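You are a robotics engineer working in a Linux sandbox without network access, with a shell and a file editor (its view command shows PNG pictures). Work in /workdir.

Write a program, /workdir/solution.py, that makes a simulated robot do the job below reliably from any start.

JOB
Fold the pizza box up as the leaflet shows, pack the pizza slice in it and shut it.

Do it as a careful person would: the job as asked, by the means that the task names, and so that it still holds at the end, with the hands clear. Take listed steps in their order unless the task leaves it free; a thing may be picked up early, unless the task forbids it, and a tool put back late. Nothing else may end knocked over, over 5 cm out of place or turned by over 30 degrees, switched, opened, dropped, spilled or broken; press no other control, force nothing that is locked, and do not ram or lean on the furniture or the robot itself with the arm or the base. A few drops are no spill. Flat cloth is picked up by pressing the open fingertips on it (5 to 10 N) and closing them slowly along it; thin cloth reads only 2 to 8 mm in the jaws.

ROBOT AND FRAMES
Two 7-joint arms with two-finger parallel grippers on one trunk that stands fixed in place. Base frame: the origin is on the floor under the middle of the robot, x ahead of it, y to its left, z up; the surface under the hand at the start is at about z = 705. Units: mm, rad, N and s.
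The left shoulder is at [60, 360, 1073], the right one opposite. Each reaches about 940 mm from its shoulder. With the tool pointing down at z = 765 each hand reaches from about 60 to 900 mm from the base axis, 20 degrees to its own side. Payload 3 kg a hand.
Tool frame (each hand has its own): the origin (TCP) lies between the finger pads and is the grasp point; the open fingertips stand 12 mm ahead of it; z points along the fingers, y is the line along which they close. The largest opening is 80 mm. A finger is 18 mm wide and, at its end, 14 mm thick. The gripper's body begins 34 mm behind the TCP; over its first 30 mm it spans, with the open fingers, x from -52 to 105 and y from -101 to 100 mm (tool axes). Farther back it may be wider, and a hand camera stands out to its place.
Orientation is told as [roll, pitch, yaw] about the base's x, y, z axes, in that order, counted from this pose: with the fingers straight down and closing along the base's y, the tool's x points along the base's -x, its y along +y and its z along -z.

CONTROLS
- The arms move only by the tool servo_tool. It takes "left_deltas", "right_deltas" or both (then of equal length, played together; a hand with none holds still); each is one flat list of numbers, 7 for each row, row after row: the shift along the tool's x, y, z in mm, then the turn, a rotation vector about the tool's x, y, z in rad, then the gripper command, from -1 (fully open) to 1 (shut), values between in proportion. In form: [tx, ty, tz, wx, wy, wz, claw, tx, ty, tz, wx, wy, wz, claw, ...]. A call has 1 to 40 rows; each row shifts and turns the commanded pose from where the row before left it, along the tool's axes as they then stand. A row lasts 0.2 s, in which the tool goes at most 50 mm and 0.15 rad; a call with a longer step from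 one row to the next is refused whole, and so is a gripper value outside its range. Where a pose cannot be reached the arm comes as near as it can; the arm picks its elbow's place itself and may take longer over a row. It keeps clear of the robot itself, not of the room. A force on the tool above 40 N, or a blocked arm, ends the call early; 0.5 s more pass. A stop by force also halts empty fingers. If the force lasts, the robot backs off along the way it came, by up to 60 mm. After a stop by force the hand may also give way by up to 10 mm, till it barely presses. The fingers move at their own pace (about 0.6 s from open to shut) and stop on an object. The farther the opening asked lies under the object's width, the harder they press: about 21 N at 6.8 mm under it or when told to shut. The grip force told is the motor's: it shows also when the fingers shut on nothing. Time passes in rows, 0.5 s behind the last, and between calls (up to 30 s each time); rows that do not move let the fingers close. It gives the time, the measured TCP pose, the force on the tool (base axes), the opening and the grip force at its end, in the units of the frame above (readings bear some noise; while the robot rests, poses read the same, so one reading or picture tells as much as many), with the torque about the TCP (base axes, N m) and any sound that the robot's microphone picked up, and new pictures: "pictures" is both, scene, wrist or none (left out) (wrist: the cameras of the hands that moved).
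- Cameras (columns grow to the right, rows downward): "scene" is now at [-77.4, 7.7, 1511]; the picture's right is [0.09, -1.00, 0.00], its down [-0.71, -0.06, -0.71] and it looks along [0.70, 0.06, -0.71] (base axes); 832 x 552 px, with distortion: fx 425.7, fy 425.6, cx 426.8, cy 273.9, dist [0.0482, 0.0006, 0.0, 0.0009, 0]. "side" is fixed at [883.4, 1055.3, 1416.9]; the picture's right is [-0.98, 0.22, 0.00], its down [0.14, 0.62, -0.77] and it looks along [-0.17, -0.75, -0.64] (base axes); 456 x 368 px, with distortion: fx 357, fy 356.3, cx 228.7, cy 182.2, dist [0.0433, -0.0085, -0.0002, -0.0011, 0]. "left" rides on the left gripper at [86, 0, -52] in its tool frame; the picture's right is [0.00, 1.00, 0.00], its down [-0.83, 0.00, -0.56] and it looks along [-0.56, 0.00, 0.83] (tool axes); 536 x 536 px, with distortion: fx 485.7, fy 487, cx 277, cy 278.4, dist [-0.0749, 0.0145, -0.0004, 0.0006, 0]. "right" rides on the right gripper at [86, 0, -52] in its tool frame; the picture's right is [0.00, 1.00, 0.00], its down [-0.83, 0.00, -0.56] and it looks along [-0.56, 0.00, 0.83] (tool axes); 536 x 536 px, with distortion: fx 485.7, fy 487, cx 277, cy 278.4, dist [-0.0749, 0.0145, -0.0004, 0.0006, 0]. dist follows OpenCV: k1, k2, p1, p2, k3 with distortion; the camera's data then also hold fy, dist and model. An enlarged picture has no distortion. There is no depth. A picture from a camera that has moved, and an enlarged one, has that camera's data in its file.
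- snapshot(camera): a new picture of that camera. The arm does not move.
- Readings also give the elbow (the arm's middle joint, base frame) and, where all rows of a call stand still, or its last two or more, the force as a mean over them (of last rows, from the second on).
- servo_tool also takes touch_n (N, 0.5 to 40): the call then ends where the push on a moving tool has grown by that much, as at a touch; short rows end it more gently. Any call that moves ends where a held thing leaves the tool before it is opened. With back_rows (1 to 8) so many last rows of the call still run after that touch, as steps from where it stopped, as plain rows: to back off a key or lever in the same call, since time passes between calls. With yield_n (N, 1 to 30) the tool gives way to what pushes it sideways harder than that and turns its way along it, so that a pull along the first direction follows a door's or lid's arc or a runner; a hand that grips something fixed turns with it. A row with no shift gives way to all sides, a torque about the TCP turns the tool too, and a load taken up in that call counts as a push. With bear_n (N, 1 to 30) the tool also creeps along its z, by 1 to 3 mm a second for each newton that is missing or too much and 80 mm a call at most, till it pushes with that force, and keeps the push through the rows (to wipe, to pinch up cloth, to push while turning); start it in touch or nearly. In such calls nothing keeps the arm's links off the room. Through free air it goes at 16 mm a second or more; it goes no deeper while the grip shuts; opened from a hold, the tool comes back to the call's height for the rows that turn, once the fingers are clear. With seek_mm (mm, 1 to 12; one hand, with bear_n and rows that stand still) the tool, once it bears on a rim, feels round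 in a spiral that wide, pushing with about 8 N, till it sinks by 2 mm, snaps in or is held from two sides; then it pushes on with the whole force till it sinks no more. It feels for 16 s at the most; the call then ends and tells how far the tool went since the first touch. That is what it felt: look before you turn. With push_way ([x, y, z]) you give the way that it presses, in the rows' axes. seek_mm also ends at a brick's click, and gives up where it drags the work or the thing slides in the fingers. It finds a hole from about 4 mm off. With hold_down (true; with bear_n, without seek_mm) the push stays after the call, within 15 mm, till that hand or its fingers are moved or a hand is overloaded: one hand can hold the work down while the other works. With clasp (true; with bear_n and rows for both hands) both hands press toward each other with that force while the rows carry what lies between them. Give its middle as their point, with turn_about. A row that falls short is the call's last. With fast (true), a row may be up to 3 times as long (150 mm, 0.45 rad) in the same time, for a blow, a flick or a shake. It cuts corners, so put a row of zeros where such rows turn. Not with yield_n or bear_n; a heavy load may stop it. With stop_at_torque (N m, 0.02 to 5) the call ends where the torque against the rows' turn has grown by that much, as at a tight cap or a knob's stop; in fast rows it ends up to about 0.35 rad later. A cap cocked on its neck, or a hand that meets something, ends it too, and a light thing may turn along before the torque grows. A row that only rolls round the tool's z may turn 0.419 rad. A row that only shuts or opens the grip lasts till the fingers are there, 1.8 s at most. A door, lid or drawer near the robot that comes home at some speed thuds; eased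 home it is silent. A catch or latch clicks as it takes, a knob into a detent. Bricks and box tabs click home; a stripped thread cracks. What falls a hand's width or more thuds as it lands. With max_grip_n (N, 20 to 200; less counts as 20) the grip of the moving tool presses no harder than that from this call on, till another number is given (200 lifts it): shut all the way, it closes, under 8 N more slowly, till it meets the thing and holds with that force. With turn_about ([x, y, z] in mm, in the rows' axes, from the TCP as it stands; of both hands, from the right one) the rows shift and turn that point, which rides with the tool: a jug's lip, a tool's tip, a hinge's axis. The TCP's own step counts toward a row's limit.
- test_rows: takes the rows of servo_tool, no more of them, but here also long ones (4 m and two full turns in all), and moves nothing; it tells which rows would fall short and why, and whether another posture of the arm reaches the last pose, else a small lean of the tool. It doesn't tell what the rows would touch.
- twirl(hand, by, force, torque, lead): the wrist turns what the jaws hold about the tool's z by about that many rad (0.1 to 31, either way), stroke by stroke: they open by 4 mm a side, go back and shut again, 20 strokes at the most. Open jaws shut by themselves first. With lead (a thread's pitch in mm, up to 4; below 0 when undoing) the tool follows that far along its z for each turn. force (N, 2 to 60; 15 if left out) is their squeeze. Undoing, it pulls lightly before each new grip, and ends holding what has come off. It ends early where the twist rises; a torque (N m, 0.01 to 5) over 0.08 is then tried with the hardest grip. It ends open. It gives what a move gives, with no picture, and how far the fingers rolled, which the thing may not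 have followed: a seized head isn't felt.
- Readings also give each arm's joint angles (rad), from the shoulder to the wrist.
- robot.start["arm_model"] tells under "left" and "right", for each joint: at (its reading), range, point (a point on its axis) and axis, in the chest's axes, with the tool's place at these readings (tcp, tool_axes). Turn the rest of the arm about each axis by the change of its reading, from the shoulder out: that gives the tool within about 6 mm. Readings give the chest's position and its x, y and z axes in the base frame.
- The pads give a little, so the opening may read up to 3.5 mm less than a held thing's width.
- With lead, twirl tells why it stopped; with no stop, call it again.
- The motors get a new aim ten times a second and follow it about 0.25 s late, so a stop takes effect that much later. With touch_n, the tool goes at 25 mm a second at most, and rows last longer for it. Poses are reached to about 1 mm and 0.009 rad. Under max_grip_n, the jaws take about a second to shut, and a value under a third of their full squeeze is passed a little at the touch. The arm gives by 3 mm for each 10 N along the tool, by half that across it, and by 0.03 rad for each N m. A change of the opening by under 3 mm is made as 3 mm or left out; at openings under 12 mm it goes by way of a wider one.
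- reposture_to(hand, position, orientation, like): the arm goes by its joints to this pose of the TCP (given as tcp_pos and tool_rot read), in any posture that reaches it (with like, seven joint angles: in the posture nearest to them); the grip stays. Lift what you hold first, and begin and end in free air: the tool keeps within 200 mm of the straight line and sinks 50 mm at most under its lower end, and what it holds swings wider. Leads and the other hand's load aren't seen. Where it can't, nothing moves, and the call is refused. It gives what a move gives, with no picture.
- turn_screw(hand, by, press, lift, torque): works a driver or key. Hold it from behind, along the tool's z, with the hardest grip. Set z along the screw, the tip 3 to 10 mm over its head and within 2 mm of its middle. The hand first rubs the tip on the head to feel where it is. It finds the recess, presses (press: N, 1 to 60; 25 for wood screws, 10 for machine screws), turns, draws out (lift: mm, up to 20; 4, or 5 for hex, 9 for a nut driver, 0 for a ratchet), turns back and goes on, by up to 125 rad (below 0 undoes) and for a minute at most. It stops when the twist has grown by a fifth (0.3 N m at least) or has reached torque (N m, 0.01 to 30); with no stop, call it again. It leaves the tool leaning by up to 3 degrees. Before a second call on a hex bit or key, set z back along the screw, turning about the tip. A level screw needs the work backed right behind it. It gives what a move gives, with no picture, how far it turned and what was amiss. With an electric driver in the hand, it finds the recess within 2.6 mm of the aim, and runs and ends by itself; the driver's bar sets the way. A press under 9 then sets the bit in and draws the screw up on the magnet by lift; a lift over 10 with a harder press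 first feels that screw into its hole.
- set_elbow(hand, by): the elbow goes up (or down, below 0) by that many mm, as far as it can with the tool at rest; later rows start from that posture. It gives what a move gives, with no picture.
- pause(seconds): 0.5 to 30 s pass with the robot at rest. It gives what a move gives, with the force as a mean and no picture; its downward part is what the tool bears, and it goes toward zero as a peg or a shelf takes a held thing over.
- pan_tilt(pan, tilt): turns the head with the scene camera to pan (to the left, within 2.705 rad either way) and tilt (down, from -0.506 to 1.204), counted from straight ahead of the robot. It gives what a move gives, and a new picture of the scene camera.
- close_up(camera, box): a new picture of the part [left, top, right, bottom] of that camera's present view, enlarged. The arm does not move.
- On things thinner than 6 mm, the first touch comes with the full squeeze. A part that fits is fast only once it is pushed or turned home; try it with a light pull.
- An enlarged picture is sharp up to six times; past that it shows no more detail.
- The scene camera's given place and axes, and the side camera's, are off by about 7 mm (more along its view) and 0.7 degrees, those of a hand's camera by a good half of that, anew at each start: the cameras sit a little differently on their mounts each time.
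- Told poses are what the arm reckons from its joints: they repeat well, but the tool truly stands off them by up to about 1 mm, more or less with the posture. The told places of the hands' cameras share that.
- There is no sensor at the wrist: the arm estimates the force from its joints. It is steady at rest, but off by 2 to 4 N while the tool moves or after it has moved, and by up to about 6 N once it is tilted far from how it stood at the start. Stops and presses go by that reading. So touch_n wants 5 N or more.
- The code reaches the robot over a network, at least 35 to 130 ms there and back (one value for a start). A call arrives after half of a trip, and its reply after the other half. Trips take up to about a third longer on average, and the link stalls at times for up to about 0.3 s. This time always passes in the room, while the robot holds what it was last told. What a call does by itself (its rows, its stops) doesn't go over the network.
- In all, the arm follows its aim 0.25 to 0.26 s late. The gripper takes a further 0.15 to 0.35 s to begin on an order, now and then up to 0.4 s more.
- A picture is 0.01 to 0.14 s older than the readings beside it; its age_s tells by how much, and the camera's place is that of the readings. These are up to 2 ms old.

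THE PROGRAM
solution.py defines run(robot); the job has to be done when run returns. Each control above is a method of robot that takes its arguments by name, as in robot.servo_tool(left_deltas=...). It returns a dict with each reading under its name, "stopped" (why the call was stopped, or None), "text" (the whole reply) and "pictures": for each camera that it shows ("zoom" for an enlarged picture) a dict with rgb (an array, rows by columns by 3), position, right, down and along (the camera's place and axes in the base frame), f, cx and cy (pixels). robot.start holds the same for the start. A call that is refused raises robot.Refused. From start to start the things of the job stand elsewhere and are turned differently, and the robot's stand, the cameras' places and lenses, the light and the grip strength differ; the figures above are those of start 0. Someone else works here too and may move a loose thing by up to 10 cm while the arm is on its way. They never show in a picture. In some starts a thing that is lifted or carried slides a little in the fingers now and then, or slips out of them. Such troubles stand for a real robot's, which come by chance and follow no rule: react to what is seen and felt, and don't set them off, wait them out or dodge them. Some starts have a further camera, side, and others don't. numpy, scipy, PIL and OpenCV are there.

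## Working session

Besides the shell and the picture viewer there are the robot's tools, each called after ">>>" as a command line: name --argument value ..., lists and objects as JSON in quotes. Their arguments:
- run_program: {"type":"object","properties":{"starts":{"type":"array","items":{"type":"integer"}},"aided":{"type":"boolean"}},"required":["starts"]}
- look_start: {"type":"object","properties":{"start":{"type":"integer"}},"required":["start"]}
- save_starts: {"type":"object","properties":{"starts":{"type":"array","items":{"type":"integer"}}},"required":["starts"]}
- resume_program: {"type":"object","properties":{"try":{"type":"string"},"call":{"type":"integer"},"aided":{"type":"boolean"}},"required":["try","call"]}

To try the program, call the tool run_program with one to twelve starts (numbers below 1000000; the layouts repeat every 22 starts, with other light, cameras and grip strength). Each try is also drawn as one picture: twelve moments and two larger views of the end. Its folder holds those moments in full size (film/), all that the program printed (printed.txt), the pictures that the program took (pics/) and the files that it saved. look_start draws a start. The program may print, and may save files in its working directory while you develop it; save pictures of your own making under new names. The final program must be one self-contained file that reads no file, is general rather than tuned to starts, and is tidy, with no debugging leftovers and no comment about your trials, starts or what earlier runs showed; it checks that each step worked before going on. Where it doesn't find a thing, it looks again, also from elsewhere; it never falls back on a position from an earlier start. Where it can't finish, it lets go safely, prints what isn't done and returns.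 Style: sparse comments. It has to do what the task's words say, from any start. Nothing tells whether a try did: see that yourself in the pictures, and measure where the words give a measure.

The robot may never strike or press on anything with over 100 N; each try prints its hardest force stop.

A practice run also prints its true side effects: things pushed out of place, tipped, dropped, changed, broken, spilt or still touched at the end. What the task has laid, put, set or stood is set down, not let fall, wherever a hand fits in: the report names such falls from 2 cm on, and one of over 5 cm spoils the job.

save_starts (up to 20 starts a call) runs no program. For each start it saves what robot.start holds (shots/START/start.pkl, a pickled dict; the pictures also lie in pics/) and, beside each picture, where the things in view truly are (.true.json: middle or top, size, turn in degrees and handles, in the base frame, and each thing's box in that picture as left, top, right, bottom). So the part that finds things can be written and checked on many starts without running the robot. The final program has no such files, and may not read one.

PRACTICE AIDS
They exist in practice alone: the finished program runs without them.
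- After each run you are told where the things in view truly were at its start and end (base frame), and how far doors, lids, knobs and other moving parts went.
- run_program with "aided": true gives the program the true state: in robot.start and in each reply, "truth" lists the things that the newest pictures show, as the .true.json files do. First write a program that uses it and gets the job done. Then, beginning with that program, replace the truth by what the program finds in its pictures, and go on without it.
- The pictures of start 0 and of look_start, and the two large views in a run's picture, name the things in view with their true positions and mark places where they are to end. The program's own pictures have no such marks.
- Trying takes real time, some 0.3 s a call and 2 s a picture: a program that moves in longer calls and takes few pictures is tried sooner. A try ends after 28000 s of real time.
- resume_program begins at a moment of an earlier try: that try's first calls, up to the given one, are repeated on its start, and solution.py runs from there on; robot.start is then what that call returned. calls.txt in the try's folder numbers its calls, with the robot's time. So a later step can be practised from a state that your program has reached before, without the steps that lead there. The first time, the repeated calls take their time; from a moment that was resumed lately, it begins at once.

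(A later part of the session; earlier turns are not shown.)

```bash
cd /workdir; cat dev/lib.py; cat dev/boxm.py
```

```text
import numpy as np
from scipy.spatial.transform import Rotation as Rot
R0=np.diag([-1.,1,-1])
np.set_printoptions(suppress=True)
HANDS=('left','right')
rad=np.radians
def A(*x): return np.array(x,float)
def unit(v): v=np.asarray(v,float); return v/np.linalg.norm(v)
def rpy(r): return Rot.from_euler('xyz',r).as_matrix()@R0
def rv(w): return Rot.from_rotvec(w).as_matrix()
def Rz(d): return rv([0,0,rad(d)])
def ori(yaw,lu=0,lv=0):
    """tool down at yaw (deg), then leaned: body toward +u by lu, toward +v by lv"""
    return rv(rad([-lv,lu,0]))@Rz(yaw)@R0
TIP=A(0,0,12)
def claw_of(gap): return float(np.clip(1-gap/40,-1,1))
class Rig:
    def __init__(s,robot):
        s.robot=robot; s.r=robot.start; s.cmd={}; s.claw={}; s.dirty=set()
        s.log=open('log.txt','w')
        s.o=np.zeros(3); s.B=np.eye(3); s.a={}; s.mock=hasattr(robot,'worst') and isinstance(robot.worst,dict); s.n=0
        if s.mock: robot.g=s
        for h in HANDS:
            s.sync(h); g=s.r[h+'_finger_gap']; s.claw[h]=1. if g<3 else claw_of(g)
    def sync(s,h): s.cmd[h]=(np.array(s.r[h+'_tcp_pos'],float),rpy(s.r[h+'_tool_rot']))
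    def frame(s,x,y,yaw,z=705.): s.o=A(x,y,z); s.B=Rz(yaw)
    def W(s,p,R,pt=TIP):
        R=s.B@R; return (s.o+s.B@np.asarray(p,float)-R@pt,R)
    def tip(s,h,pt=TIP): return s.B.T@(np.array(s.r[h+'_tcp_pos'])+rpy(s.r[h+'_tool_rot'])@pt-s.o)
    def F(s,h): return s.B.T@np.array(s.r[h+'_contact_force'])
    def dense(s,h,way,step,turn=0.13):
        p,R=s.cmd[h]; c=s.claw[h]; out=[]
        for w in way:
            q,Q=w[:2]; c=w[2] if len(w)>2 and w[2] is not None else c; st=w[3] if len(w)>3 else step
            a=Rot.from_matrix(R.T@Q).as_rotvec()
            n=int(max(1,np.ceil(np.linalg.norm(q-p)/st-1e-6),np.ceil(np.linalg.norm(a)/turn)))
            out+=[(p+(q-p)*i/n,R@rv(a*i/n),c) for i in range(1,n+1)]
            p,R=q,Q
        return out
    def go(s,left=None,right=None,step=40,pictures='none',**o):
        P={h:s.dense(h,w,step) for h,w in (('left',left),('right',right)) if w}
        n=max(map(len,P.values()))
        for h in P: P[h]+=[P[h][-1]]*(n-len(P[h]))
        for k in range(0,n,40):
            a={}
            for h in P:
                p,R=s.cmd[h]; rows=[]
                for q,Q,c in P[h][k:k+40]:
                    rows+=[*(R.T@(q-p)),*Rot.from_matrix(R.T@Q).as_rotvec(),c]; p,R=q,Q
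                a[h+'_deltas']=[float(x) for x in rows]; s.cmd[h]=(p,R); s.claw[h]=c
            s.n+=1; s.r=s.robot.servo_tool(**a,pictures=pictures if k+40>=n else 'none',**o)
            s.log.write(s.r['text']+'\n\n'); s.log.flush()
            ex=[l for l in s.r['text'].split('\n') if not any(l.startswith(x) for x in('t:','left_','right_','chest','head','left joints','right joints','stops so'))]
            if ex and ex[0] and 'as much as was asked' not in ex[0]: print('  !',s.r['t'],' | '.join(ex)[:260])
            if s.r['stopped'] or 'bear_n' in o or 'out of reach' in s.r['text']:
                for h in P: s.sync(h); s.dirty.add(h)
            if s.r['stopped'] or 'out of reach' in s.r['text']: break
        return s.r
    def ang(s,*cams,upd=False):
        if s.mock: return ''
        T={}
        for c in cams or ('scene',):
            s.n+=1; T.update(things(s.robot.snapshot(camera=c)))
        s.T=T; a={TRUE[n[10:]]:t['now'] for n,t in T.items() if n[10:] in TRUE and 'now' in t}; s.true=a
        b=T.get('pizza box')
        if upd:
            s.a.update(a)
            P=[(A(*PANELS[TRUE[n[10:]]][1]),A(*t['pivot'][:2])) for n,t in T.items() if n[10:] in TRUE and (TRUE[n[10:]] in('near','far','front','back') or (TRUE[n[10:]] in('lid','flap') and abs(s.a.get('back',0))+abs(s.a.get('lid',0))<8))]
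            if b: P.append((A(0,0),A(*b['centre'][:2])))
            if len(P)>1:
                X,Y=np.array([p[0] for p in P]),np.array([p[1] for p in P]); x,y=X-X.mean(0),Y-Y.mean(0)
                w=np.arctan2((x[:,0]*y[:,1]-x[:,1]*y[:,0]).sum(),(x*y).sum()); o=Y.mean(0)-Rz(np.degrees(w))[:2,:2]@X.mean(0)
                s.frame(o[0],o[1],np.degrees(w))
        old=getattr(s,'said',{}); new={n:v for n,v in a.items() if abs(v-old.get(n,0))>1.5}; s.said={**old,**new}
        return ' '.join(f"{n}={v:.0f}" for n,v in sorted(new.items()))+(f" @{b['centre'][0]:.0f},{b['centre'][1]:.0f},{b['yaw']:.0f}"+(f" tilt{b['tilt']}" if b['tilt'] else '') if b else '')
    def mark(s,tag,*cams):
        if s.mock: s.robot.report(tag)
        else: print(f'[{s.n}] {tag}:',s.ang(*cams,upd=True) if cams else '')
    def show(s,h,tag=''): print(tag,h[0],'tip',s.tip(h).round(1),'F',s.F(h).round(1))
def things(r): return {t['name']:t for t in r.get('truth',[])}
def mirror(P): return [(-u,v) for u,v in P[::-1]]
def sym(P): return P+mirror(P)
_SIDE=[(76.5,-70.7),(135.8,-70.7),(135.8,70.7),(76.5,70.7)]
_EAR=[(79,70.7),(134,70.7),(134,111),(124.5,130.3),(79,130.3)]
_WING=[(72,139),(80,141),(89,147),(99,158),(110,175),(120,194),(120,245),(72,264)]
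# name: parent, point on crease, way from crease to free edge, outline
PANELS={'base':(None,None,None,sym([(76.5,-74.1),(76.5,74.1)])),
 'front':('base',(0,-74.1),(0,-1),sym([(76.5,-133),(76.5,-74.1)])),
 'top':('front',(0,-133),(0,-1),sym([(72,-140),(72,-133)])),
 'inner':('top',(0,-140),(0,-1),sym([(22.5,-197.5),(24.5,-200),(54,-200),(56,-197.5),(69,-197.5),(72,-140)])),
 'back':('base',(0,74.1),(0,1),sym([(76.5,74.1),(76.5,133)])),
 'lid':('back',(0,133),(0,1),sym([(72,133),(72,271)])),
 'flap':('lid',(0,271),(0,1),sym([(67,271),(56,320.5)]))}
for n,k in(('near',-1),('far',1)):
    f=lambda P,j=1:[(k*u,j*v) for u,v in P]
    PANELS[n]=('base',(k*76.5,0),(k,0),f(_SIDE))
    PANELS[n+'_front']=(n,(k*106,-70.7),(0,-1),f(_EAR,-1))
    PANELS[n+'_back']=(n,(k*106,70.7),(0,1),f(_EAR))
    PANELS[n+'_wing']=('lid',(k*72,202),(k,0),f(_WING))
def placed(name,ang):
    """rotation and shift that carry the panel from the flat blank to its folded place"""
    par,h,n,_=PANELS[name]
    if par is None: return np.eye(3),np.zeros(3)
    R,t=placed(par,ang); h=A(*h,1.5); Q=rv(np.cross(A(*n,0),[0,0,1])*rad(ang.get(name,0)))
    return R@Q,t+R@(h-Q@h)
TRUE={'left side':'near','right side':'far','left front ear':'near_front','left back ear':'near_back','right front ear':'far_front','right back ear':'far_back','front wall':'front','wall top':'top','inner wall':'inner','back wall':'back','lid':'lid','lid flap':'flap','left lid wing':'near_wing','right lid wing':'far_wing'}
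```

```bash
cd /workdir; cat dev/steps.py
```

```text
CAM=['side']
Z=A(0,0,1)
def up(g,h,z=150):
    p,R=g.cmd[h]; return (A(p[0],p[1],max(p[2],705+z)),R)
SHOULDER={'left':A(60,360,1073),'right':A(60,-360,1073)}
def wound(h,p,R):
    az=np.degrees(np.arctan2(*(p-SHOULDER[h])[1::-1])); lo=az-(225 if h=='left' else 135)
    return (np.degrees(2*np.arctan2(*Rot.from_matrix(R@R0).as_quat()[2:]))-lo)%360+lo
def swing(g,h,p,R,claw=None,z=150):
    """up, over and round to above a pose; the wrist turns the way its range allows"""
    if h in g.dirty:
        g.go(**{h:[(g.cmd[h][0]+25*Z,g.cmd[h][1],None,13),up(g,h,z)]}); g.sync(h)
    a=up(g,h,z); y0,y1=wound(h,*a),wound(h,p,R); b=A(p[0],p[1],max(p[2],705+z))
    n=int(abs(y1-y0)//100)
    g.go(**{h:[a]+[(a[0]+(b-a[0])*i/(n+1),ori(y0+(y1-y0)*i/(n+1)),claw) for i in range(1,n+1)]+[(b,R,claw)]})
    if h in g.dirty: g.sync(h); g.dirty.discard(h)
    return [(b,R,claw)]
def low(R,gap=0):
    """how far the lowest corner of the fingertips lies under their middle"""
    return 8*abs(R[2,0])+(gap/2+13)*abs(R[2,1])
def press(g,h,u,v,R,force=25,gap=80,z=3,hold=True):
    W=g.W; z+=low(R,gap); c=claw_of(gap)
    g.go(**{h:swing(g,h,*W((u,v,z+100),R),claw=c)+[(*W((u,v,z+12),R),c,25),(*W((u,v,z+1),R),c,5)]})
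    if g.mock: return
    p,Q=g.cmd[h]
    g.go(**{h:[(p,Q)]*8},bear_n=force,hold_down=hold,push_way=[float(x) for x in Q.T@A(0,0,-1)])
def crease(g,name,at):
    """point on the crease, way out, way up, in the box frame"""
    par,c,n,_=PANELS[name]; n=A(*n,0); c=A(*c,1.5)+at*np.abs(n[[1,0,2]])
    if name=='top': c+=3.5*n
    Q,t=placed(par,g.a); return Q@c+t,Q@n,Q[:,2]
def lift(g,h,name,at,L,R,to=45,force=9,z=100):
    W=g.W; c,n,k=crease(g,name,at); s=-np.sign(R[:,1]@n); E=A(0,14*s,12); c[2]=0
    P=lambda r,z:W(c+n*r+z*Z,R,E)
    g.go(**{h:swing(g,h,*P(L+10,80),claw=1,z=z)+[(*P(L+7,10),1,25),(*P(L+6,0 if g.mock else -2),1,2)]})
    z0=g.tip(h,E)[2]+0.4; r=L-4
    if not g.mock:
        g.go(**{h:[P(L+6,z0),P(L+3,z0)]},step=1.5); F0=g.F(h)@n
        for r in L-np.arange(0,20,1.5):
            g.go(**{h:[P(r,z0)]},step=1.5)
            if g.F(h)@n-F0>force or g.r['stopped']: break
        print('   edge',round(L-r,1),'F',g.F(h).round(1),'tip',g.tip(h,E).round(1))
    g.a[name]=to/2
    g.go(**{h:[(*P(r-(L-3)*(1-np.cos(rad(t))),z0+(L-3)*np.sin(rad(t))),1,1.5 if t<=10 else 2.5) for t in range(5,to+1,5)]})
    g.a[name]=to*0.45
    g.go(**{h:[(*P((L+4)*np.cos(rad(t)),(L+4)*np.sin(rad(t))),1,10) for t in np.linspace(to-10,30,4)]+[P(L+15,32)]})
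def push(g,h,name,at,L,R,to=135,wait=8,d=15,more=0):
    W=g.W; c,n,k=crease(g,name,at); t0=g.a[name]+(g.a.get('inner',0) if name=='top' else 0); d=min(d,L*np.sin(rad(t0))-8)
    e=-np.round(R.T@n); wide=abs(e[1])
    def P(r,t,out=0):
        E=e*(14+d/3 if wide else 9.5)+A(0,0,12-d)
        if t>108: E=e*(14 if wide else 6)+A(0,0,12); r-=d*1.05
        return W(c+r*(n*np.cos(rad(t))+k*np.sin(rad(t)))-1.5*(k*np.cos(rad(t))-n*np.sin(rad(t)))+out*n,R,E)
    p=P(L,t0+15,30)
    if Rot.from_matrix(g.cmd[h][1].T@p[1]).magnitude()>0.5: swing(g,h,*p,z=90)
    g.go(**{h:[(*p,1,15),(*P(L,t0,12),1,10)]})
    g.a[name]=0 if g.mock else 70
    g.go(**{h:[(*P(L-1,t),1,5) for t in np.linspace(t0,to,16)]})
    g.a[name]=to
    if g.mock: g.go(**{h:[P(L-1,to)]})
    else:
        if more: bear(g,h,more,15)
        print('   pushed',g.tip(h).round(1),g.F(h).round(1),g.ang(*CAM))
        if wait: g.robot.pause(seconds=wait)
    g.a[name]=t1=0.6*(to+(12 if more else 0))
    g.go(**{h:[(*P(L,t),1,8) for t in np.linspace(to,t1-15,7)]+[P(L,t1-15,20)]})
def drag(g,h,x,y,yaw,at=(0,30),force=15,lean=0):
    R=ori(-90 if h=='left' else 90,0,lean); W=g.W
    press(g,h,*at,R,force=force,hold=False); z=g.tip(h)[2]
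    g.frame(x,y,yaw)
    g.go(**{h:[W((*at,z),R)]},step=15,bear_n=force); g.show(h,'dragged')
    g.go(**{h:[up(g,h,120)]})
def begin(robot):
    g=Rig(robot); T=things(robot.start); CAM[:]=[c for c in('side','scene') if c in robot.start['pictures']]
    c=A(*T['pizza box']['centre']); g.frame(c[0],c[1],T['pizza box']['yaw']); return g
def ear(g,h,name,yaw,to=138,wait=8,r=44,z=51):
    W=g.W; side=name.split('_')[0]; k=-1 if side=='near' else 1; j=-1 if name.endswith('front') else 1
    Rt=placed(name,{side:90})[0].T@ori(yaw)
    def P(t,s=89,dz=0):
        Q,o=placed(name,{side:s,name:t}); return W(Q@A(k*(76.5+z),j*(70.7+r),1.5)+o+dz*Z,Q@Rt,A(0,0,0))
    t0=g.a.get(name,0); s0=g.a[side]; c=claw_of(40)
    g.go(**{h:swing(g,h,*P(t0,s0,45),claw=c,z=110)+[(*P(t0,s0),c,20),(*P(t0,s0),1)]},max_grip_n=20)
    g.go(**{h:[P(t0,s0)]*3+[P(t0)]})
    if not g.mock: print('   gap',g.r[h+'_finger_gap'],g.F(h).round(1))
    g.a[side]=89; g.a[name]=t0
    g.go(**{h:[P(t) for t in np.linspace(t0,to,20)]})
    g.a[name]=to
    if not g.mock:
        if wait: g.robot.pause(seconds=wait)
    g.a[name]=t1=0.6*to; g.a[side]=s0; c=claw_of(24)
    g.go(**{h:[P(t) for t in np.linspace(to,t1,8)]+[P(t1,s0)]+[(*P(t1,s0),c)]*3+[P(t1,s0,50)]})
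def park(g,h):
    p=A(480,330,950) if h=='left' else A(480,-200,950); R=ori(-90 if h=='left' else 90)
    g.go(**{h:swing(g,h,p,R)})
def carry(g,h,yaw=0,to=93,psi=112,wait=8):
    W=g.W; t0,i0=g.a['top'],g.a.get('inner',0); b0=t0+i0; Rt=placed('inner',dict(top=90))[0].T@ori(yaw)
    def P(a,b,dz=0):
        ang=dict(front=a,top=t0*b/b0,inner=i0*b/b0); Q,o=placed('inner',ang)
        return W(Q@A(0,-190,1.5)+o+dz*Z,Q@Rt,A(0,0,0))
    c=claw_of(40)
    g.go(**{h:swing(g,h,*P(0,b0,45),claw=c,z=110)+[(*P(0,b0),c,20),(*P(0,b0),1)]},max_grip_n=20)
    g.go(**{h:[P(0,b0)]*3})
    if not g.mock: print('   gap',g.r[h+'_finger_gap'],g.F(h).round(1))
    B=lambda a:b0+(psi-b0)*a/to-a
    for a0,a1 in((0,30),(30,60),(60,to)):
        g.go(**{h:[(*P(a,B(a)),1,5) for a in np.linspace(a0,a1,5)]})
    g.robot.pause(seconds=wait)
    a,b=55,psi-55; c=claw_of(40)
    g.go(**{h:[P(x,psi-x) for x in np.linspace(to,a,5)]+[(*P(a,b),c)]*3+[P(a,b,40)]})
def wall(g,v,z,l,gap):
    return g.W((0,v,z),ori(0,0,-l),A(0,-gap/2,12))
def bear(g,h,f,n=12,**o):
    g.go(**{h:[g.cmd[h]]*n},bear_n=f,**o)
def roll(g,h):
    P=lambda v,z,l,gap=45:(*wall(g,v,z,l,gap),claw_of(gap))
    def sh(t):
        if not g.mock: print('  ',t,'gap',g.r[h+'_finger_gap'],g.tip(h)[2].round(1),g.F(h).round(1),g.ang(*CAM[:1]))
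    p=P(-165,58,40)
    g.go(**{h:swing(g,h,*P(-180,110,40)[:2],claw=p[2],z=130)+[(*p,20)]},max_grip_n=200)
    for v,z,l,a,b in((-122,41,42,55,100),(-98,43,46,65,100),(-77,45,46,88,80),(-76.5,52,20,90,100),(-76.5,55,0,90,120)):
        if g.mock: g.a.update(front=a,top=b/2,inner=b/2)
        g.go(**{h:[(*P(v,z,l),5)]})
    g.a.update(front=90,top=90,inner=90)
    if g.mock: g.go(**{h:[P(-76,21,0)]}); return
    sh('0'); bear(g,h,10); sh(10); bear(g,h,15); sh(15)
    g.go(**{h:[(g.cmd[h][0]+9*Z,g.cmd[h][1])]}); g.sync(h); g.dirty.discard(h)
    g.go(**{h:[P(-76,22,0,x) for x in np.arange(42,17,-3)]+[(*wall(g,-76,22,0,20),1)]*4}); sh('shut')
    for k in range(6):
        G=g.r[h+'_finger_gap']
        if G<10.5: break
        g.go(**{h:[(*wall(g,-76,22,l,max(G-2-abs(i)/3,9.4)),1) for i,l in enumerate((2,4,6,8,10,12,12,12,9,6,3,0,0,0))]}); sh('rock')
def seat(g,h):
    g.go(**{h:[(*wall(g,-77,22,0,13),claw_of(13))]*5}); bear(g,h,22)
    print('   seated',g.tip(h).round(1),g.F(h).round(1),g.ang(*CAM[:1]))
    g.go(**{h:[(g.cmd[h][0]+12*Z,g.cmd[h][1],claw_of(24),4)]}); g.sync(h); g.dirty.discard(h)
def shift(g,h,x,y,yaw):
    W=g.W; P=lambda z=0:W((0,-70.6,26+z),ori(0))
    g.go(**{h:[P(),(*P(),1)]+[P()]*3},max_grip_n=200)
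    if not g.mock: print('   gap',g.r[h+'_finger_gap'])
    g.frame(x,y,yaw); c=claw_of(24)
    g.go(**{h:[(*P(0.5),1,12),P()]+[(*P(),c)]*4+[P(70)]})
def yaw_of(g): return np.degrees(np.arctan2(g.B[1,0],g.B[0,0]))
def slide(g,x,y,yaw,force=8):
    W=g.W; spot={'left':((0,215),ori(-90)),'right':((-45,-100),ori(0,-15))}
    for h,(at,R) in spot.items(): press(g,h,*at,R,force=force,gap=0,hold=False)
    z={h:g.tip(h)[2] for h in spot}; a=A(*g.o[:2],yaw_of(g)); d=(A(x,y,yaw)-a)*(1 if g.mock else 1.08); way={h:[] for h in spot}
    n=int(max(np.hypot(*d[:2])+4*abs(d[2]),12)//12)
    for i in range(1,n+1):
        g.frame(*(a+d*i/n))
        for h,(at,R) in spot.items(): way[h].append(W((*at,z[h]),R))
    g.go(**way,bear_n=force)
    for h in spot: swing(g,h,*g.cmd[h])
def elbow(g,h,q1):
    """same tool pose with the upper arm turned outward by q1"""
    q=np.array(g.r[h+'_joint angles']); d=-rad(q1)-q[0]; q+=d*A(1,0,-1,0,0.8,0,0.5)
    g.r=g.robot.reposture_to(hand=h,position=g.r[h+'_tcp_pos'],orientation=g.r[h+'_tool_rot'],like=[float(x) for x in q]); g.sync(h)
    print('   elbow',np.round(g.r[h+'_joint angles'],2),g.r[h+'_elbow'] if not g.mock else '')
def sweep(g,c,n,L,R,t,out=0,d=15):
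    """pose of shut fingers that hold a panel of length L, hinged at c, at the angle t"""
    e=-np.round(R.T@n); wide=abs(e[1]); E=e*(14+d/3 if wide else 9.5)+A(0,0,12-d)
    if t>108: E=e*(14 if wide else 6)+A(0,0,12); L-=d*1.05
    co,si=np.cos(rad(t)),np.sin(rad(t))
    return g.W(c+L*(n*co+Z*si)-1.5*(Z*co-n*si)+out*n,R,E)
def hold_front(g,force=18):
    press(g,'right',86,-66,ori(90,0,-28),force,z=62)
def hoist(g,h,to=60,side='near_wing'):
    w=g.a[side]; Rt=placed(side,{side:90})[0].T@ori(-90,0,3)
    def P(b,dz=0):
        Q,o=placed(side,{side:w-b/8,'back':b}); R=rv([-rad(b)/3,0,0])@Q@Rt
        return g.W(Q@A(-(72+37+dz),212,1.5)+o,R,A(0,0,0))
    c=claw_of(30)
    g.go(**{h:swing(g,h,*P(0,45),claw=c,z=110)+[(*P(0,45),c,30),(*P(0),c,20),(*P(0),1)]+[P(0)]*3},max_grip_n=20)
    if not g.mock: print('   gap',g.r[h+'_finger_gap'],g.F(h).round(1))
    for b in np.linspace(0,to,7)[1:]:
        g.a['back']=b
        g.go(**{h:[(*P(x),1,8) for x in(b-to/12,b)]})
    if not g.mock: print('   hoisted',g.F(h).round(1),g.ang(*CAM)); g.robot.pause(seconds=5)
    g.a['back']=b=0.4*to
    g.go(**{h:[(*P(x),1,8) for x in np.linspace(to,b,5)]+[(*P(b),c)]+[P(b,50)]})
def raise_back(g,h,to=91,wait=6,t0=11):
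    c,n=A(86,74.1,1.5),A(0,1,0)
    def P(t,out=0):
        R=ori(-90,0,np.interp(t,(20,85),(30,20)))
        return g.W(c+197*(n*np.cos(rad(t))+Z*np.sin(rad(t)))+out*n,R,A(-11,0,0))
    g.a['back']=b=18
    g.go(**{h:swing(g,h,*P(t0,50),claw=-1,z=170)+[(*P(t0,50),-1,25),(*P(t0,12),-1,12)]})
    for t in np.linspace(t0,to,7)[1:]:
        g.a['back']=max(t,b)
        g.go(**{h:[(*P(x),-1,8) for x in(t-(to-t0)/12,t)]})
    if not g.mock: print('   back',g.F(h).round(1),g.ang(*CAM))
    g.robot.pause(seconds=wait); g.a['back']=35
    if g.mock: g.a['back']=0
    g.go(**{h:[(*P(t),-1,15) for t in np.linspace(to,38,5)]+[P(36,40)]}); g.a['back']=40
def on_lid(g,t,r,l):
    """the open hand's forward fingertip on the lid, r from its crease, the lid turned by t"""
    Q,o=placed('lid',dict(back=90,lid=t)); R=ori(0,0,l); n=-Q[:,2]
    return g.W(Q@A(0,133+r,0)+o+n*7*abs(R[:,1]@n),R,A(0,-47,12))
def astride(g,t):
    """one fingertip behind the back wall, the other on the lid"""
    return g.W((0,76.3,48),ori(0,0,10+0.94*(90-t)),A(0,40,11.5))
def on_flap(g,t,f,a,off=0):
    Q,o=placed('flap',dict(back=90,lid=t,flap=f)); R=ori(90,0,-40); n=-Q[:,2]
    return g.W(Q@A(0,271+a,0)+o+n*(off+8*abs(R[:,0]@n)),R)
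def shut(g,h='left'):
    c,n=A(0,74.1,1.5),A(0,1,0)
    def sh(t):
        if not g.mock: print('  ',t,g.F('left').round(1)[1:],g.F('right').round(1)[1:],g.ang(*CAM))
        else: g.mark(str(t))
    def P(t,out=0): return g.W(c+197*(n*np.cos(rad(t))+Z*np.sin(rad(t)))+out*n,ori(0,0,np.interp(t,(40,85),(42,36))),A(0,-57,0))
    g.go(**{h:swing(g,h,*P(28,40),claw=-1,z=230)+[(*P(28,15),-1,25)]})
    for t in np.linspace(28,85,4)[1:]:
        g.a['back']=max(t,43); g.a['lid']=0
        g.go(**{h:[(*P(x),-1,8) for x in(t-10,t)]})
    for t,r in((0,110),(15,90),(30,79),(43,79)):
        if g.mock: g.a.update(back=90,lid=t)
        g.go(**{h:[(*on_lid(g,t,r,37),-1,4)]})
    sh(43)
    if not g.mock and g.true.get('back',90)<80: return
    g.go(right=[(*g.W((86,-74,76),ori(90,0,-28)),None,5),(*g.W((86,-125,100),ori(90,0,-35)),None,15),(*g.W((0,-135,140),ori(90,0,-40)),1,20)]); g.sync('right'); g.dirty.discard('right'); sh('off')
    if g.mock: g.a.update(lid=61)
    g.go(**{h:[(*on_lid(g,52,79,37),-1,4),(*astride(g,61),-1,4)]}); sh(61)
    g.go(right=[(*on_flap(g,61,52,35,10),1,15)])
    if g.mock: g.a.update(flap=90)
    g.go(right=[(*on_flap(g,61,f,35),1,4) for f in np.linspace(52,116,8)]); sh('folded')
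    for t,f,a in((65,115,33),(68,114,29),(72,109,22),(75,105,16)):
        if g.mock: g.a.update(lid=t,flap=f)
        g.go(left=[astride(g,t)]*2,right=[on_flap(g,t,f,a)]*2); sh(t)
    g.go(right=[(*on_flap(g,75,105,16,20),1,5),(*g.W((0,-130,130),ori(90,0,-30)),1,20)]); sh('let go')
    if g.mock: g.a.update(lid=85,flap=93)
    g.go(left=[astride(g,t) for t in np.linspace(75,91,9)]); sh(91)
    g.r=g.robot.pause(seconds=8)
    p,R=g.cmd[h]; g.go(left=[(p+g.B@A(0,4,15),R,-1,3),(p+g.B@A(0,10,120),R,-1,20)]); sh('free')
    g.r=g.robot.pause(seconds=20); sh('later')
def take(g,p,R,w=35.3):
    h='right'
    g.go(right=swing(g,h,p,R,claw=claw_of(w+16))+[(p,R,None,20)],max_grip_n=20)
    g.go(right=[(p,R,claw_of(w+7))]); g.go(right=[(p,R,claw_of(w-4.5))]); print('   grip',g.r['right_finger_gap'],g.r['right_gripper_force'])
    P=lambda z:g.W((8,3,33.5+z),ori(0),A(0,0,0))
    g.go(right=[(p+20*Z,R,None,7),(p+85*Z,R,None,15),(*P(85),None,20),(*P(10),None,15),(*P(0),None,4)]); print('   down',g.r['right_finger_gap'],g.r['right_gripper_force'],g.F(h))
    g.go(right=[(*P(0),claw_of(46))]); g.go(right=[(*P(90),None,20)],pictures='wrist'); print(things(g.r).get('pizza slice'))
```

```bash
cd /workdir; for f in e11 e12 e13 e14 e16 e19; do echo "## $f"; cat dev/$f.py; done; cat dev/mk; echo; cat dev/mock.py; cat dev/kin.py; cat dev/util.py; cat dev/crop.py; cat dev/tv1.py
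```

```text
## e11
def run(robot):
    g=begin(robot); h='right'
    for t in((600,210,-20),(565,185,0),(565,185,0)):
        slide(g,*t); g.mark('slide',*CAM)
    swing(g,'left',*g.W((-100,100,200),ori(-90)))
    press(g,'right',0,-168,ori(90,0,-15),25); g.mark('hold',*CAM)
    for name,k in(('near',1),('far',-1)):
        lift(g,'left',name,-35,59.3,ori(-90,5*k,2),to=65); g.mark('lift',*CAM)
        if g.a[name]<15: return
        push(g,'left',name,-35,59.3,ori(-90,0,2),135,6,more=24); g.mark('push',*CAM)
    press(g,'right',0,-182,ori(90,0,-18),12)
    for n,y in(('far_back',-90),('near_back',90)):
        ear(g,'left',n,y); g.mark(n,*CAM)
    press(g,'left',0,155,ori(-90,0,20),12); g.mark('hold',*CAM)
    for n in('near_front','far_front'):
        ear(g,'right',n,90,to=145); g.mark(n,*CAM)
    press(g,'left',0,155,ori(-90,0,20),22)
    lift(g,h,'top',0,61,ori(0,0,5),to=70); g.mark('lift',*CAM)
    push(g,h,'top',0,61,ori(0),to=140); g.mark('push',*CAM)
    carry(g,h); g.mark('carry',*CAM)
## e12
def run(robot):
    g=begin(robot); h='left'; W=g.W
    for i,(lean,gap,f,st,du,dv,dy) in enumerate([(0,80,15,15,-60,0,0),(0,80,15,4,50,0,0),(0,80,6,15,-60,0,0),(0,80,28,15,50,0,0),(0,80,15,15,0,-40,0),(0,80,15,45,-50,0,0),(-30,80,15,15,50,0,0),(-30,80,15,15,0,40,0),(0,0,15,15,-50,0,0),(0,80,15,3,0,0,20),(0,80,6,3,0,0,-20),(-30,80,15,3,0,0,15)]):
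        R=ori(-90,0,lean); o,B=g.o.copy(),g.B.copy(); y=np.degrees(np.arctan2(B[1,0],B[0,0]))
        press(g,h,0,0,R,force=f,gap=gap,hold=False); z=g.tip(h)[2]
        q=o+B@A(du,dv,0); g.frame(q[0],q[1],y+dy); p,Q=W((0,0,z),R)
        g.go(left=[(p,Q)],step=st,bear_n=f,push_way=[float(x) for x in Q.T@A(0,0,-1)]); F=g.F(h)
        g.go(left=swing(g,h,*W((0,150,150),R))); g.ang(*CAM,upd=True)
        print((lean,gap,f,st),(du,dv,dy),'->',(B.T@(g.o-o))[:2].round(0),round(np.degrees(np.arctan2(g.B[1,0],g.B[0,0]))-y,1),F.round(1))
## e13
def run(robot):
    g=Rig(robot); CAM[:]=['side','scene']; h='right'; g.mark('x',*CAM); W=g.W; yaw=0; G=45; s=1
    def P(v,z,l,gap=G): return (*W((0,v,z),ori(yaw,0,-l),A(0,-s*gap/2,12)),claw_of(gap))
    def sh(t): print('  ',t,'gap',g.r[h+'_finger_gap'],g.tip(h,A(0,-g.r[h+'_finger_gap']/2,12)).round(1),g.F(h).round(1),g.ang('side'))
    def bear(f,n=12):
        p,R=g.cmd[h]; g.go(right=[(p,R)]*n,bear_n=f); sh(f'bear {f}')
    g.go(right=[P(-76,26,0,45)]); g.sync(h); z=21
    g.go(right=[P(-76,z,0,x) for x in np.arange(42,17,-3)]+[(*P(-76,z,0,20)[:2],1)]*4); sh('shut')
    for k in range(3):
        G=g.r[h+'_finger_gap']
        g.go(right=[(*P(-76,z,l,G-2)[:2],1) for l in(2,4,6,8,10,12,12)]); sh('rock')
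        G=g.r[h+'_finger_gap']
        g.go(right=[(*P(-76,z,l,G-2)[:2],1 if k else claw_of(G+1)) for l in(12,12,12,9,6,3,0,0)]+[(*P(-76,z,0,G-2)[:2],1)]*4); sh('back')
    robot.snapshot(camera='right')
    for k in range(3):
        G=g.r[h+'_finger_gap']
        g.go(right=[P(-76,z,0,G+3)]*4+[(*P(-76,z,0,G-2)[:2],1)]*5); sh('pump')
## e14
def run(robot):
    g=Rig(robot); CAM[:]=['side','scene']
    yc,ll,at,q1=robot.args if g.mock and robot.args else (5,5,32,55)
    if g.mock:
        g.frame(571,188,0); g.a.update(near=89,far=89,near_front=90,near_back=81,far_front=90,far_back=81,front=90,top=90,inner=90)
        press(g,'left',0,155,ori(-90,0,20),22); g.go(right=swing(g,'right',*wall(g,-76,22,0,10))+[wall(g,-76,22,0,10)])
    g.mark('x',*CAM)
    if not g.mock: seat(g,'right')
    g.dirty.add('left'); swing(g,'left',*g.W((-50,250,150),ori(-90))); g.mark('seat',*CAM)
    elbow(g,'left',q1)
    shift(g,'right',575,80,yc); g.mark('shift',*CAM)
    press(g,'right',0,152,ori(90,0,-25),24,gap=44); g.mark('hold',*CAM)
    for name,k in(('near_wing',1),('far_wing',-1)):
        lift(g,'left',name,at,48,ori(-90,5*k,ll),to=65); g.mark('lift',*CAM)
        if g.a[name]<15: return
        push(g,'left',name,at,48,ori(-90,0,ll),160,8,d=12); g.mark('push',*CAM); print(np.round(g.r['left_joint angles'],2))
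    name='flap'
    lift(g,'left',name,0,49.5,ori(0,0,-5),to=65); g.mark('lift',*CAM)
    if g.a[name]<15: return
    push(g,'left',name,0,49.5,ori(-90,0,10),160,6,d=12,more=12); g.mark('push',*CAM); print(np.round(g.r['left_joint angles'],2))
## e16
def run(robot):
    g=Rig(robot); CAM[:]=['side','scene']; h='right'
    if g.mock:
        g.frame(578,81,5); g.a.update(near=89,far=89,near_front=90,near_back=81,far_front=90,far_back=81,front=90,top=90,inner=90,near_wing=95,far_wing=95,flap=103)
        swing(g,'left',*g.W((-50,250,150),ori(-90))); elbow(g,'left',55)
    g.mark('x',*CAM); g.dirty|={'left','right'}
    swing(g,'left',*g.W((-50,280,150),ori(-90)))
    hold_front(g); g.mark('hold',*CAM)
    hoist(g,'left',48); g.mark('hoist',*CAM)
    if g.mock: g.a['back']=40
    raise_back(g,'left'); g.mark('back',*CAM)
    swing(g,'left',*g.W((-50,330,250),ori(-90)),z=250)
    R=ori(2); p=A(690,-124.7,705+5+18+12)
    g.go(right=swing(g,h,p,R,claw=claw_of(50))+[(p,R,None,20)]); g.mark('at slice')
    for w in(44,41,38,35,32):
        g.go(right=[(p,R,claw_of(w))]*4); print(w,g.r['right_finger_gap'],g.r.get('right_gripper_force'))
        if not g.mock and g.r['right_gripper_force']>3: break
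    g.go(right=[(p+60*Z,R,None,10)],pictures='wrist'); print(g.r['right_finger_gap'],g.r.get('right_gripper_force'),g.F(h),things(g.r).get('pizza slice'))
## e19
def run(robot):
    g=Rig(robot); CAM[:]=['side','scene']; h='right'
    if g.mock:
        g.frame(578,81,5); g.a.update(near=89,far=89,near_front=90,near_back=81,far_front=90,far_back=81,front=90,top=90,inner=90,near_wing=95,far_wing=95,flap=70)
        swing(g,'left',*g.W((-50,250,150),ori(-90))); elbow(g,'left',55); press(g,'right',0,152,ori(90,0,-25),24,gap=44)
    g.mark('x',*CAM)
    g.dirty|={'right'}
    swing(g,'left',*g.W((-30,280,150),ori(-90)))
    hold_front(g); g.mark('hold',*CAM)
    hoist(g,'left'); g.mark('hoist',*CAM)
    raise_back(g,'left'); g.mark('back',*CAM)
    if g.mock: g.a.update(back=34,lid=9)
    swing(g,'left',*g.W((0,330,250),ori(0,0,20)),z=250)
    take(g,A(690,-124.7,740),ori(2)); g.mark('packed',*CAM)
    hold_front(g); g.mark('hold',*CAM)
    shut(g)
#!/bin/bash
cd /workdir; cat dev/lib.py dev/boxm.py $(for x in "$@"; do echo dev/$x.py; done) > solution.py; python3 -m py_compile solution.py

import sys,pickle,os; sys.path.insert(0,'/workdir/dev')
from kin import *
import cv2
def hand_boxes(gap):
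    B=[((-24,-102,-70),(24,102,-34),'body'),((-32,-104,-100),(32,104,-70),'body'),((-52,-16,-82),(-30,16,-45),'block'),((72,-16,-76),(105,16,-41),'cam'),((30,-6,-92),(80,6,-62),'cam')]
    g=gap/2
    for k in(-1,1):
        for w,z0,z1,n in((14,0,12,'tip'),(19,-12,0,'tip'),(26,-34,-12,'tip')):
            B.append(((-9.5,min(k*g,k*(g+w)),z0),(9.5,max(k*g,k*(g+w)),z1),n))
    return B
def box_pts(B,st=12):
    P=[]
    for lo,hi,n in B:
        ax=[np.linspace(a,b,int(np.ceil((b-a)/st))+1) for a,b in zip(lo,hi)]
        P.append(np.stack(np.meshgrid(*ax),-1).reshape(-1,3))
    return np.vstack(P)
def sdf(B,P):
    D=[]
    for lo,hi,n in B:
        c=(np.add(lo,hi))/2; h=(np.subtract(hi,lo))/2; d=np.abs(P-c)-h
        D.append((np.linalg.norm(np.maximum(d,0),axis=1)+np.minimum(d.max(1),0)).min())
    return np.array(D)
class Mock:
    Refused=Exception; mock=True
    def __init__(s,start,mod):
        s.start=pickle.load(open(f'/workdir/shots/{start}/start.pkl','rb')); s.mod=mod
        s.arm={h:Arm(s.start['arm_model'][h],np.array(s.start['chest position']),h) for h in('left','right')}
        s.q={h:np.array(s.arm[h].q0) for h in s.arm}; s.pose={h:(np.array(s.start[h+'_tcp_pos']),mod.rpy(s.start[h+'_tool_rot'])) for h in s.arm}
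        s.gap={h:80. for h in s.arm}; s.t=0; s.worst={}; s.g=None; s.plate=None; s.quiet=False; s.all=[]
        s.pts={}
        for n,(_,_,_,o) in mod.PANELS.items():
            o=np.array(o,np.float32); U,V=np.meshgrid(np.arange(o[:,0].min(),o[:,0].max()+1,6),np.arange(o[:,1].min(),o[:,1].max()+1,6))
            P=[(u,v) for u,v in zip(U.ravel(),V.ravel()) if cv2.pointPolygonTest(o,(float(u),float(v)),False)>=0]
            for a,b in zip(o,np.roll(o,1,0)): P+=list(np.linspace(a,b,int(np.linalg.norm(a-b)/4)+2))
            s.pts[n]=np.c_[np.array(P),np.full(len(P),1.5)]
    def note(s,k,v,w=''):
        if k not in s.worst or v<s.worst[k][0]: s.worst[k]=(v,w)
    def check(s,moved):
        g=s.g; S={h:s.arm[h].spheres(s.q[h]) for h in s.arm}; B={h:hand_boxes(s.gap[h]) for h in s.arm}
        HP={h:box_pts(B[h])@s.pose[h][1].T+s.pose[h][0] for h in s.arm}
        d=np.linalg.norm(S['left'][0][:,None]-S['right'][0][None],axis=2)-S['left'][1][:,None]-S['right'][1][None]
        s.note('arms',d.min(),'%d-%d'%np.unravel_index(d.argmin(),d.shape))
        for h,o in(('left','right'),('right','left')):
            d=np.linalg.norm(HP[h][:,None]-S[o][0][None],axis=2)-S[o][1]; s.note('arms',d.min(),h[0]+'hand-%d'%d.min(0).argmin())
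            d=sdf(B[o],(HP[h]-s.pose[o][0])@s.pose[o][1]); s.note('arms',d.min(),o[0]+B[o][d.argmin()][2])
        for h in s.arm:
            p,R=s.pose[h]; Bb=[b for b in B[h] if b[2]!='tip']
            s.note(h[0]+'tab',min((box_pts(Bb,300)@R.T+p)[:,2].min(),(S[h][0][:,2]-S[h][1]).min())-705)
            if g is not None:
                for n,P in s.pts.items():
                    Q,t=s.mod.placed(n,g.a); Pw=(P@Q.T+t)@g.B.T+g.o
                    d=sdf(Bb,(Pw-p)@R)-1.5; s.note(h[0]+'box',d.min(),Bb[d.argmin()][2]+'/'+n)
                    d=np.linalg.norm(Pw[:,None]-S[h][0][None],axis=2)-S[h][1]; s.note(h[0]+'box',d.min(),'arm/'+n)
            if s.plate is not None:
                P=HP[h]; r=np.hypot(*(P[:,:2]-s.plate).T)
                s.note('plate',min(np.maximum(r-85,P[:,2]-722).min(),np.maximum(r-58,P[:,2]-743).min()))
    def report(s,tag):
        lim={'arms':15,'ltab':8,'rtab':8,'lbox':4,'rbox':4,'lreach':12,'rreach':12,'llim':5,'rlim':5,'plate':8,'lerr':-1,'rerr':-1,'lhop':-15,'rhop':-15}
        bad={k:v for k,v in s.worst.items() if v[0]<lim[k]}
        s.all.append((tag,dict(s.worst)))
        if not s.quiet: print(f'{tag:14s}',' '.join(f"{'**' if k in bad else ''}{k}={v[0]:.0f}{'('+v[1]+')' if v[1] else ''}" for k,v in sorted(s.worst.items()) if v[0]<lim[k]+(20 if lim[k]>0 else 0)))
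        s.worst={}
    def reply(s,stopped=None):
        r=dict(s.start); r['stopped']=stopped; r['text']=''; r['t']=s.t
        for h in s.arm:
            p,R=s.pose[h]; r[h+'_tcp_pos']=list(p); r[h+'_tool_rot']=list(Rot.from_matrix(R@s.mod.R0).as_euler('xyz')); r[h+'_finger_gap']=s.gap[h]; r[h+'_joint angles']=list(s.q[h])
        return r
    def servo_tool(s,left_deltas=None,right_deltas=None,**o):
        D={h:np.reshape(d,(-1,7)) for h,d in(('left',left_deltas),('right',right_deltas)) if d}
        n=len(next(iter(D.values()))); assert n<=40; acc=99
        for i in range(n):
            for h in D:
                x=D[h][i]; assert np.linalg.norm(x[:3])<=50 and np.linalg.norm(x[3:6])<=0.15
                p,R=s.pose[h]; p=p+R@x[:3]; R=R@Rot.from_rotvec(x[3:6]).as_matrix(); s.pose[h]=(p,R); s.gap[h]=40*(1-x[6])
                a=s.arm[h]; q,e=a.ik(p,R,s.q[h]); s.note(h[0]+'hop',-np.degrees(np.abs(q-s.q[h]).max())/2); s.q[h]=q; s.note(h[0]+'err',-e)
                P=a.fk(q)[2]; s.note(h[0]+'reach',719.4-np.linalg.norm(P[4]-P[0]))
                m=np.minimum(q-a.lim[:,0],a.lim[:,1]-q); s.note(h[0]+'lim',np.degrees(m.min()),'q%d'%(m.argmin()+1))
                acc+=np.linalg.norm(x[:3])+200*np.linalg.norm(x[3:6])
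            if acc>15 or i==n-1: s.check(D); acc=0
        s.t+=0.2*n+0.6
        return s.reply()
    def reposture_to(s,hand,position,orientation,like):
        s.q[hand]=s.arm[hand].ik(*s.pose[hand],like,200)[0]; return s.reply()
    def pause(s,seconds): s.t+=seconds; return s.reply()
    def snapshot(s,camera): return s.reply()
if __name__=='__main__':
    import importlib.util
    os.chdir('/tmp')
    sp=importlib.util.spec_from_file_location('sol','/workdir/solution.py'); mod=importlib.util.module_from_spec(sp); sp.loader.exec_module(mod)
    m=Mock(int(sys.argv[1]),mod); m.args=[float(x) for x in sys.argv[2:]]
    from util import truth
    m.start['truth']=list(truth(int(sys.argv[1])).values())
    T=truth(int(sys.argv[1])%22); m.plate=np.array(T['pizza plate']['centre'][:2])
    mod.run(m); print('t',m.t)
import numpy as np
from scipy.spatial.transform import Rotation as Rot
class Arm:
    def __init__(s,m,chest,side):
        s.side=side
        s.q0=np.array(m['at']); s.lim=np.array(m['range']); s.pt=np.array(m['point'])+chest
        s.ax=np.array(m['axis'],float); s.ax/=np.linalg.norm(s.ax,axis=1)[:,None]
        s.tcp=np.array(m['tcp'])+chest; s.R=Rot.from_matrix(np.array(m['tool_axes']).T).as_matrix()
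        s.K=[np.cross(np.eye(3),a) for a in s.ax]
    def fk(s,q):
        R=np.eye(3); t=np.zeros(3); P=[]; Z=[]
        for i in range(7):
            P.append(R@s.pt[i]+t); Z.append(R@s.ax[i])
            d=q[i]-s.q0[i]; K=s.K[i]; Q=np.eye(3)+np.sin(d)*K+(1-np.cos(d))*K@K
            t=t+R@(s.pt[i]-Q@s.pt[i]); R=R@Q
        return R@s.tcp+t,R@s.R,np.array(P),np.array(Z)
    def ik(s,p,R,q,n=60):
        q=np.array(q,float)
        for k in range(n):
            p1,R1,P,Z=s.fk(q)
            e=np.r_[(p-p1)/300,Rot.from_matrix(R@R1.T).as_rotvec()]
            if np.abs(e).max()<3e-4 and k: break
            J=np.vstack([np.cross(Z,p1-P).T/300,Z.T])
            Ji=J.T@np.linalg.inv(J@J.T+1e-3*np.eye(6))
            dq=Ji@e
            dq*=min(1,0.25/(np.abs(dq).max()+1e-9))
            q=np.clip(q+dq,s.lim[:,0],s.lim[:,1])
        return q,np.abs(e).max()*300
    def spheres(s,q):
        p,R,P,Z=s.fk(q)
        el,wr=P[3],P[4]
        f=Z[4]*np.sign(Z[4]@(wr-el)); b=Z[5]*(-1 if s.side=='left' else 1)
        e=np.cross(R[:,2],Z[5]); e*=np.sign(e@(p-wr))
        S=[(el+Z[3]*k,62) for k in(-45,45)]
        S+=[(wr-f*k,58) for k in(300,250,200)]
        S+=[(wr-f*170+b*35,55),(wr-f*120+b*75,48),(wr-f*60+b*82,46),(wr+b*75,55),(wr+b*10,55),(wr+e*45,55)]
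        S+=[(p+R@[0,0,-k],r) for k,r in((250,46),(205,50),(165,48),(135,48))]
        S+=[(p+R@[-50,50 if s.side=='left' else -50,-133],32)]
        return np.array([c for c,r in S]),np.array([r for c,r in S],float)
import json, pickle, glob, numpy as np, cv2
from PIL import Image
def load(path):
    c=json.load(open(path.replace('.png','.json')))
    c={k:(np.array(v) if isinstance(v,list) else v) for k,v in c.items()}
    c['rgb']=np.array(Image.open(path).convert('RGB'))
    return c
def project(c,P):
    d=np.asarray(P,float)-c['position']
    z=d@c['along']; x=d@c['right']/z; y=d@c['down']/z
    if c.get('dist') is not None:
        k1,k2,p1,p2,k3=c['dist']; r2=x*x+y*y; g=1+k1*r2+k2*r2*r2+k3*r2**3
        x,y=x*g+2*p1*x*y+p2*(r2+2*x*x), y*g+p1*(r2+2*y*y)+2*p2*x*y
    return np.stack([c['f']*x+c['cx'],c.get('fy',c['f'])*y+c['cy']],-1)
def ortho(c,o,yaw,ur,vr,z,s):
    u=np.arange(ur[0],ur[1],1/s); v=np.arange(vr[0],vr[1],1/s)
    V,U=np.meshgrid(v,u)
    P=np.stack([o[0]+U*np.cos(yaw)-V*np.sin(yaw),o[1]+U*np.sin(yaw)+V*np.cos(yaw),np.full_like(U,z)],-1)
    m=project(c,P).astype(np.float32)
    return cv2.remap(c['rgb'],m[...,0],m[...,1],cv2.INTER_CUBIC)
def truth(s):
    T={}
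    for f in glob.glob(f'/workdir/shots/{s}/pics/*.true.json'):
        for t in json.load(open(f))['things']: T[t['name']]=t
    return T
import sys,glob; sys.path.insert(0,'/workdir/dev')
from util import *
run=sys.argv[1]; P=[float(x) for x in sys.argv[2].split(',')]; half=float(sys.argv[3]); out=[]
for n in sys.argv[4:]:
    f=glob.glob(f'/workdir/runs/{run}*/pics/{n}*.png')[0]; c=load(f); m=project(c,P); r=half*c['f']/((np.array(P)-c['position'])@c['along']); s=200/r
    out.append(cv2.warpAffine(c['rgb'],np.array([[s,0,200-s*m[0]],[0,s,200-s*m[1]]]),(400,400),flags=cv2.INTER_CUBIC))
while len(out)%min(3,len(out)): out.append(out[0]*0)
k=min(3,len(out)); Image.fromarray(np.vstack([np.hstack(out[i:i+k]) for i in range(0,len(out),k)])).save('/tmp/c.png')
import sys,time; sys.path.insert(0,'/workdir/dev')
from util import truth,pickle
exec(open('/workdir/src/a_model.py').read()+open('/workdir/src/b_vision.py').read())
for s in range(int(sys.argv[1]),int(sys.argv[2])):
    d=pickle.load(open(f'/workdir/shots/{s}/start.pkl','rb')); b=truth(s)['pizza box']; t=time.time()
    v=View(d['pictures']['left'],'left'); p,q=search(v,vec(655,150,5),{},span=150)
    print(s,np.round(p-vec(*b['centre'][:2],b['yaw']),1),round(q,2),round(time.time()-t,1),end=' | ' if s%3<2 else '\n')
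```

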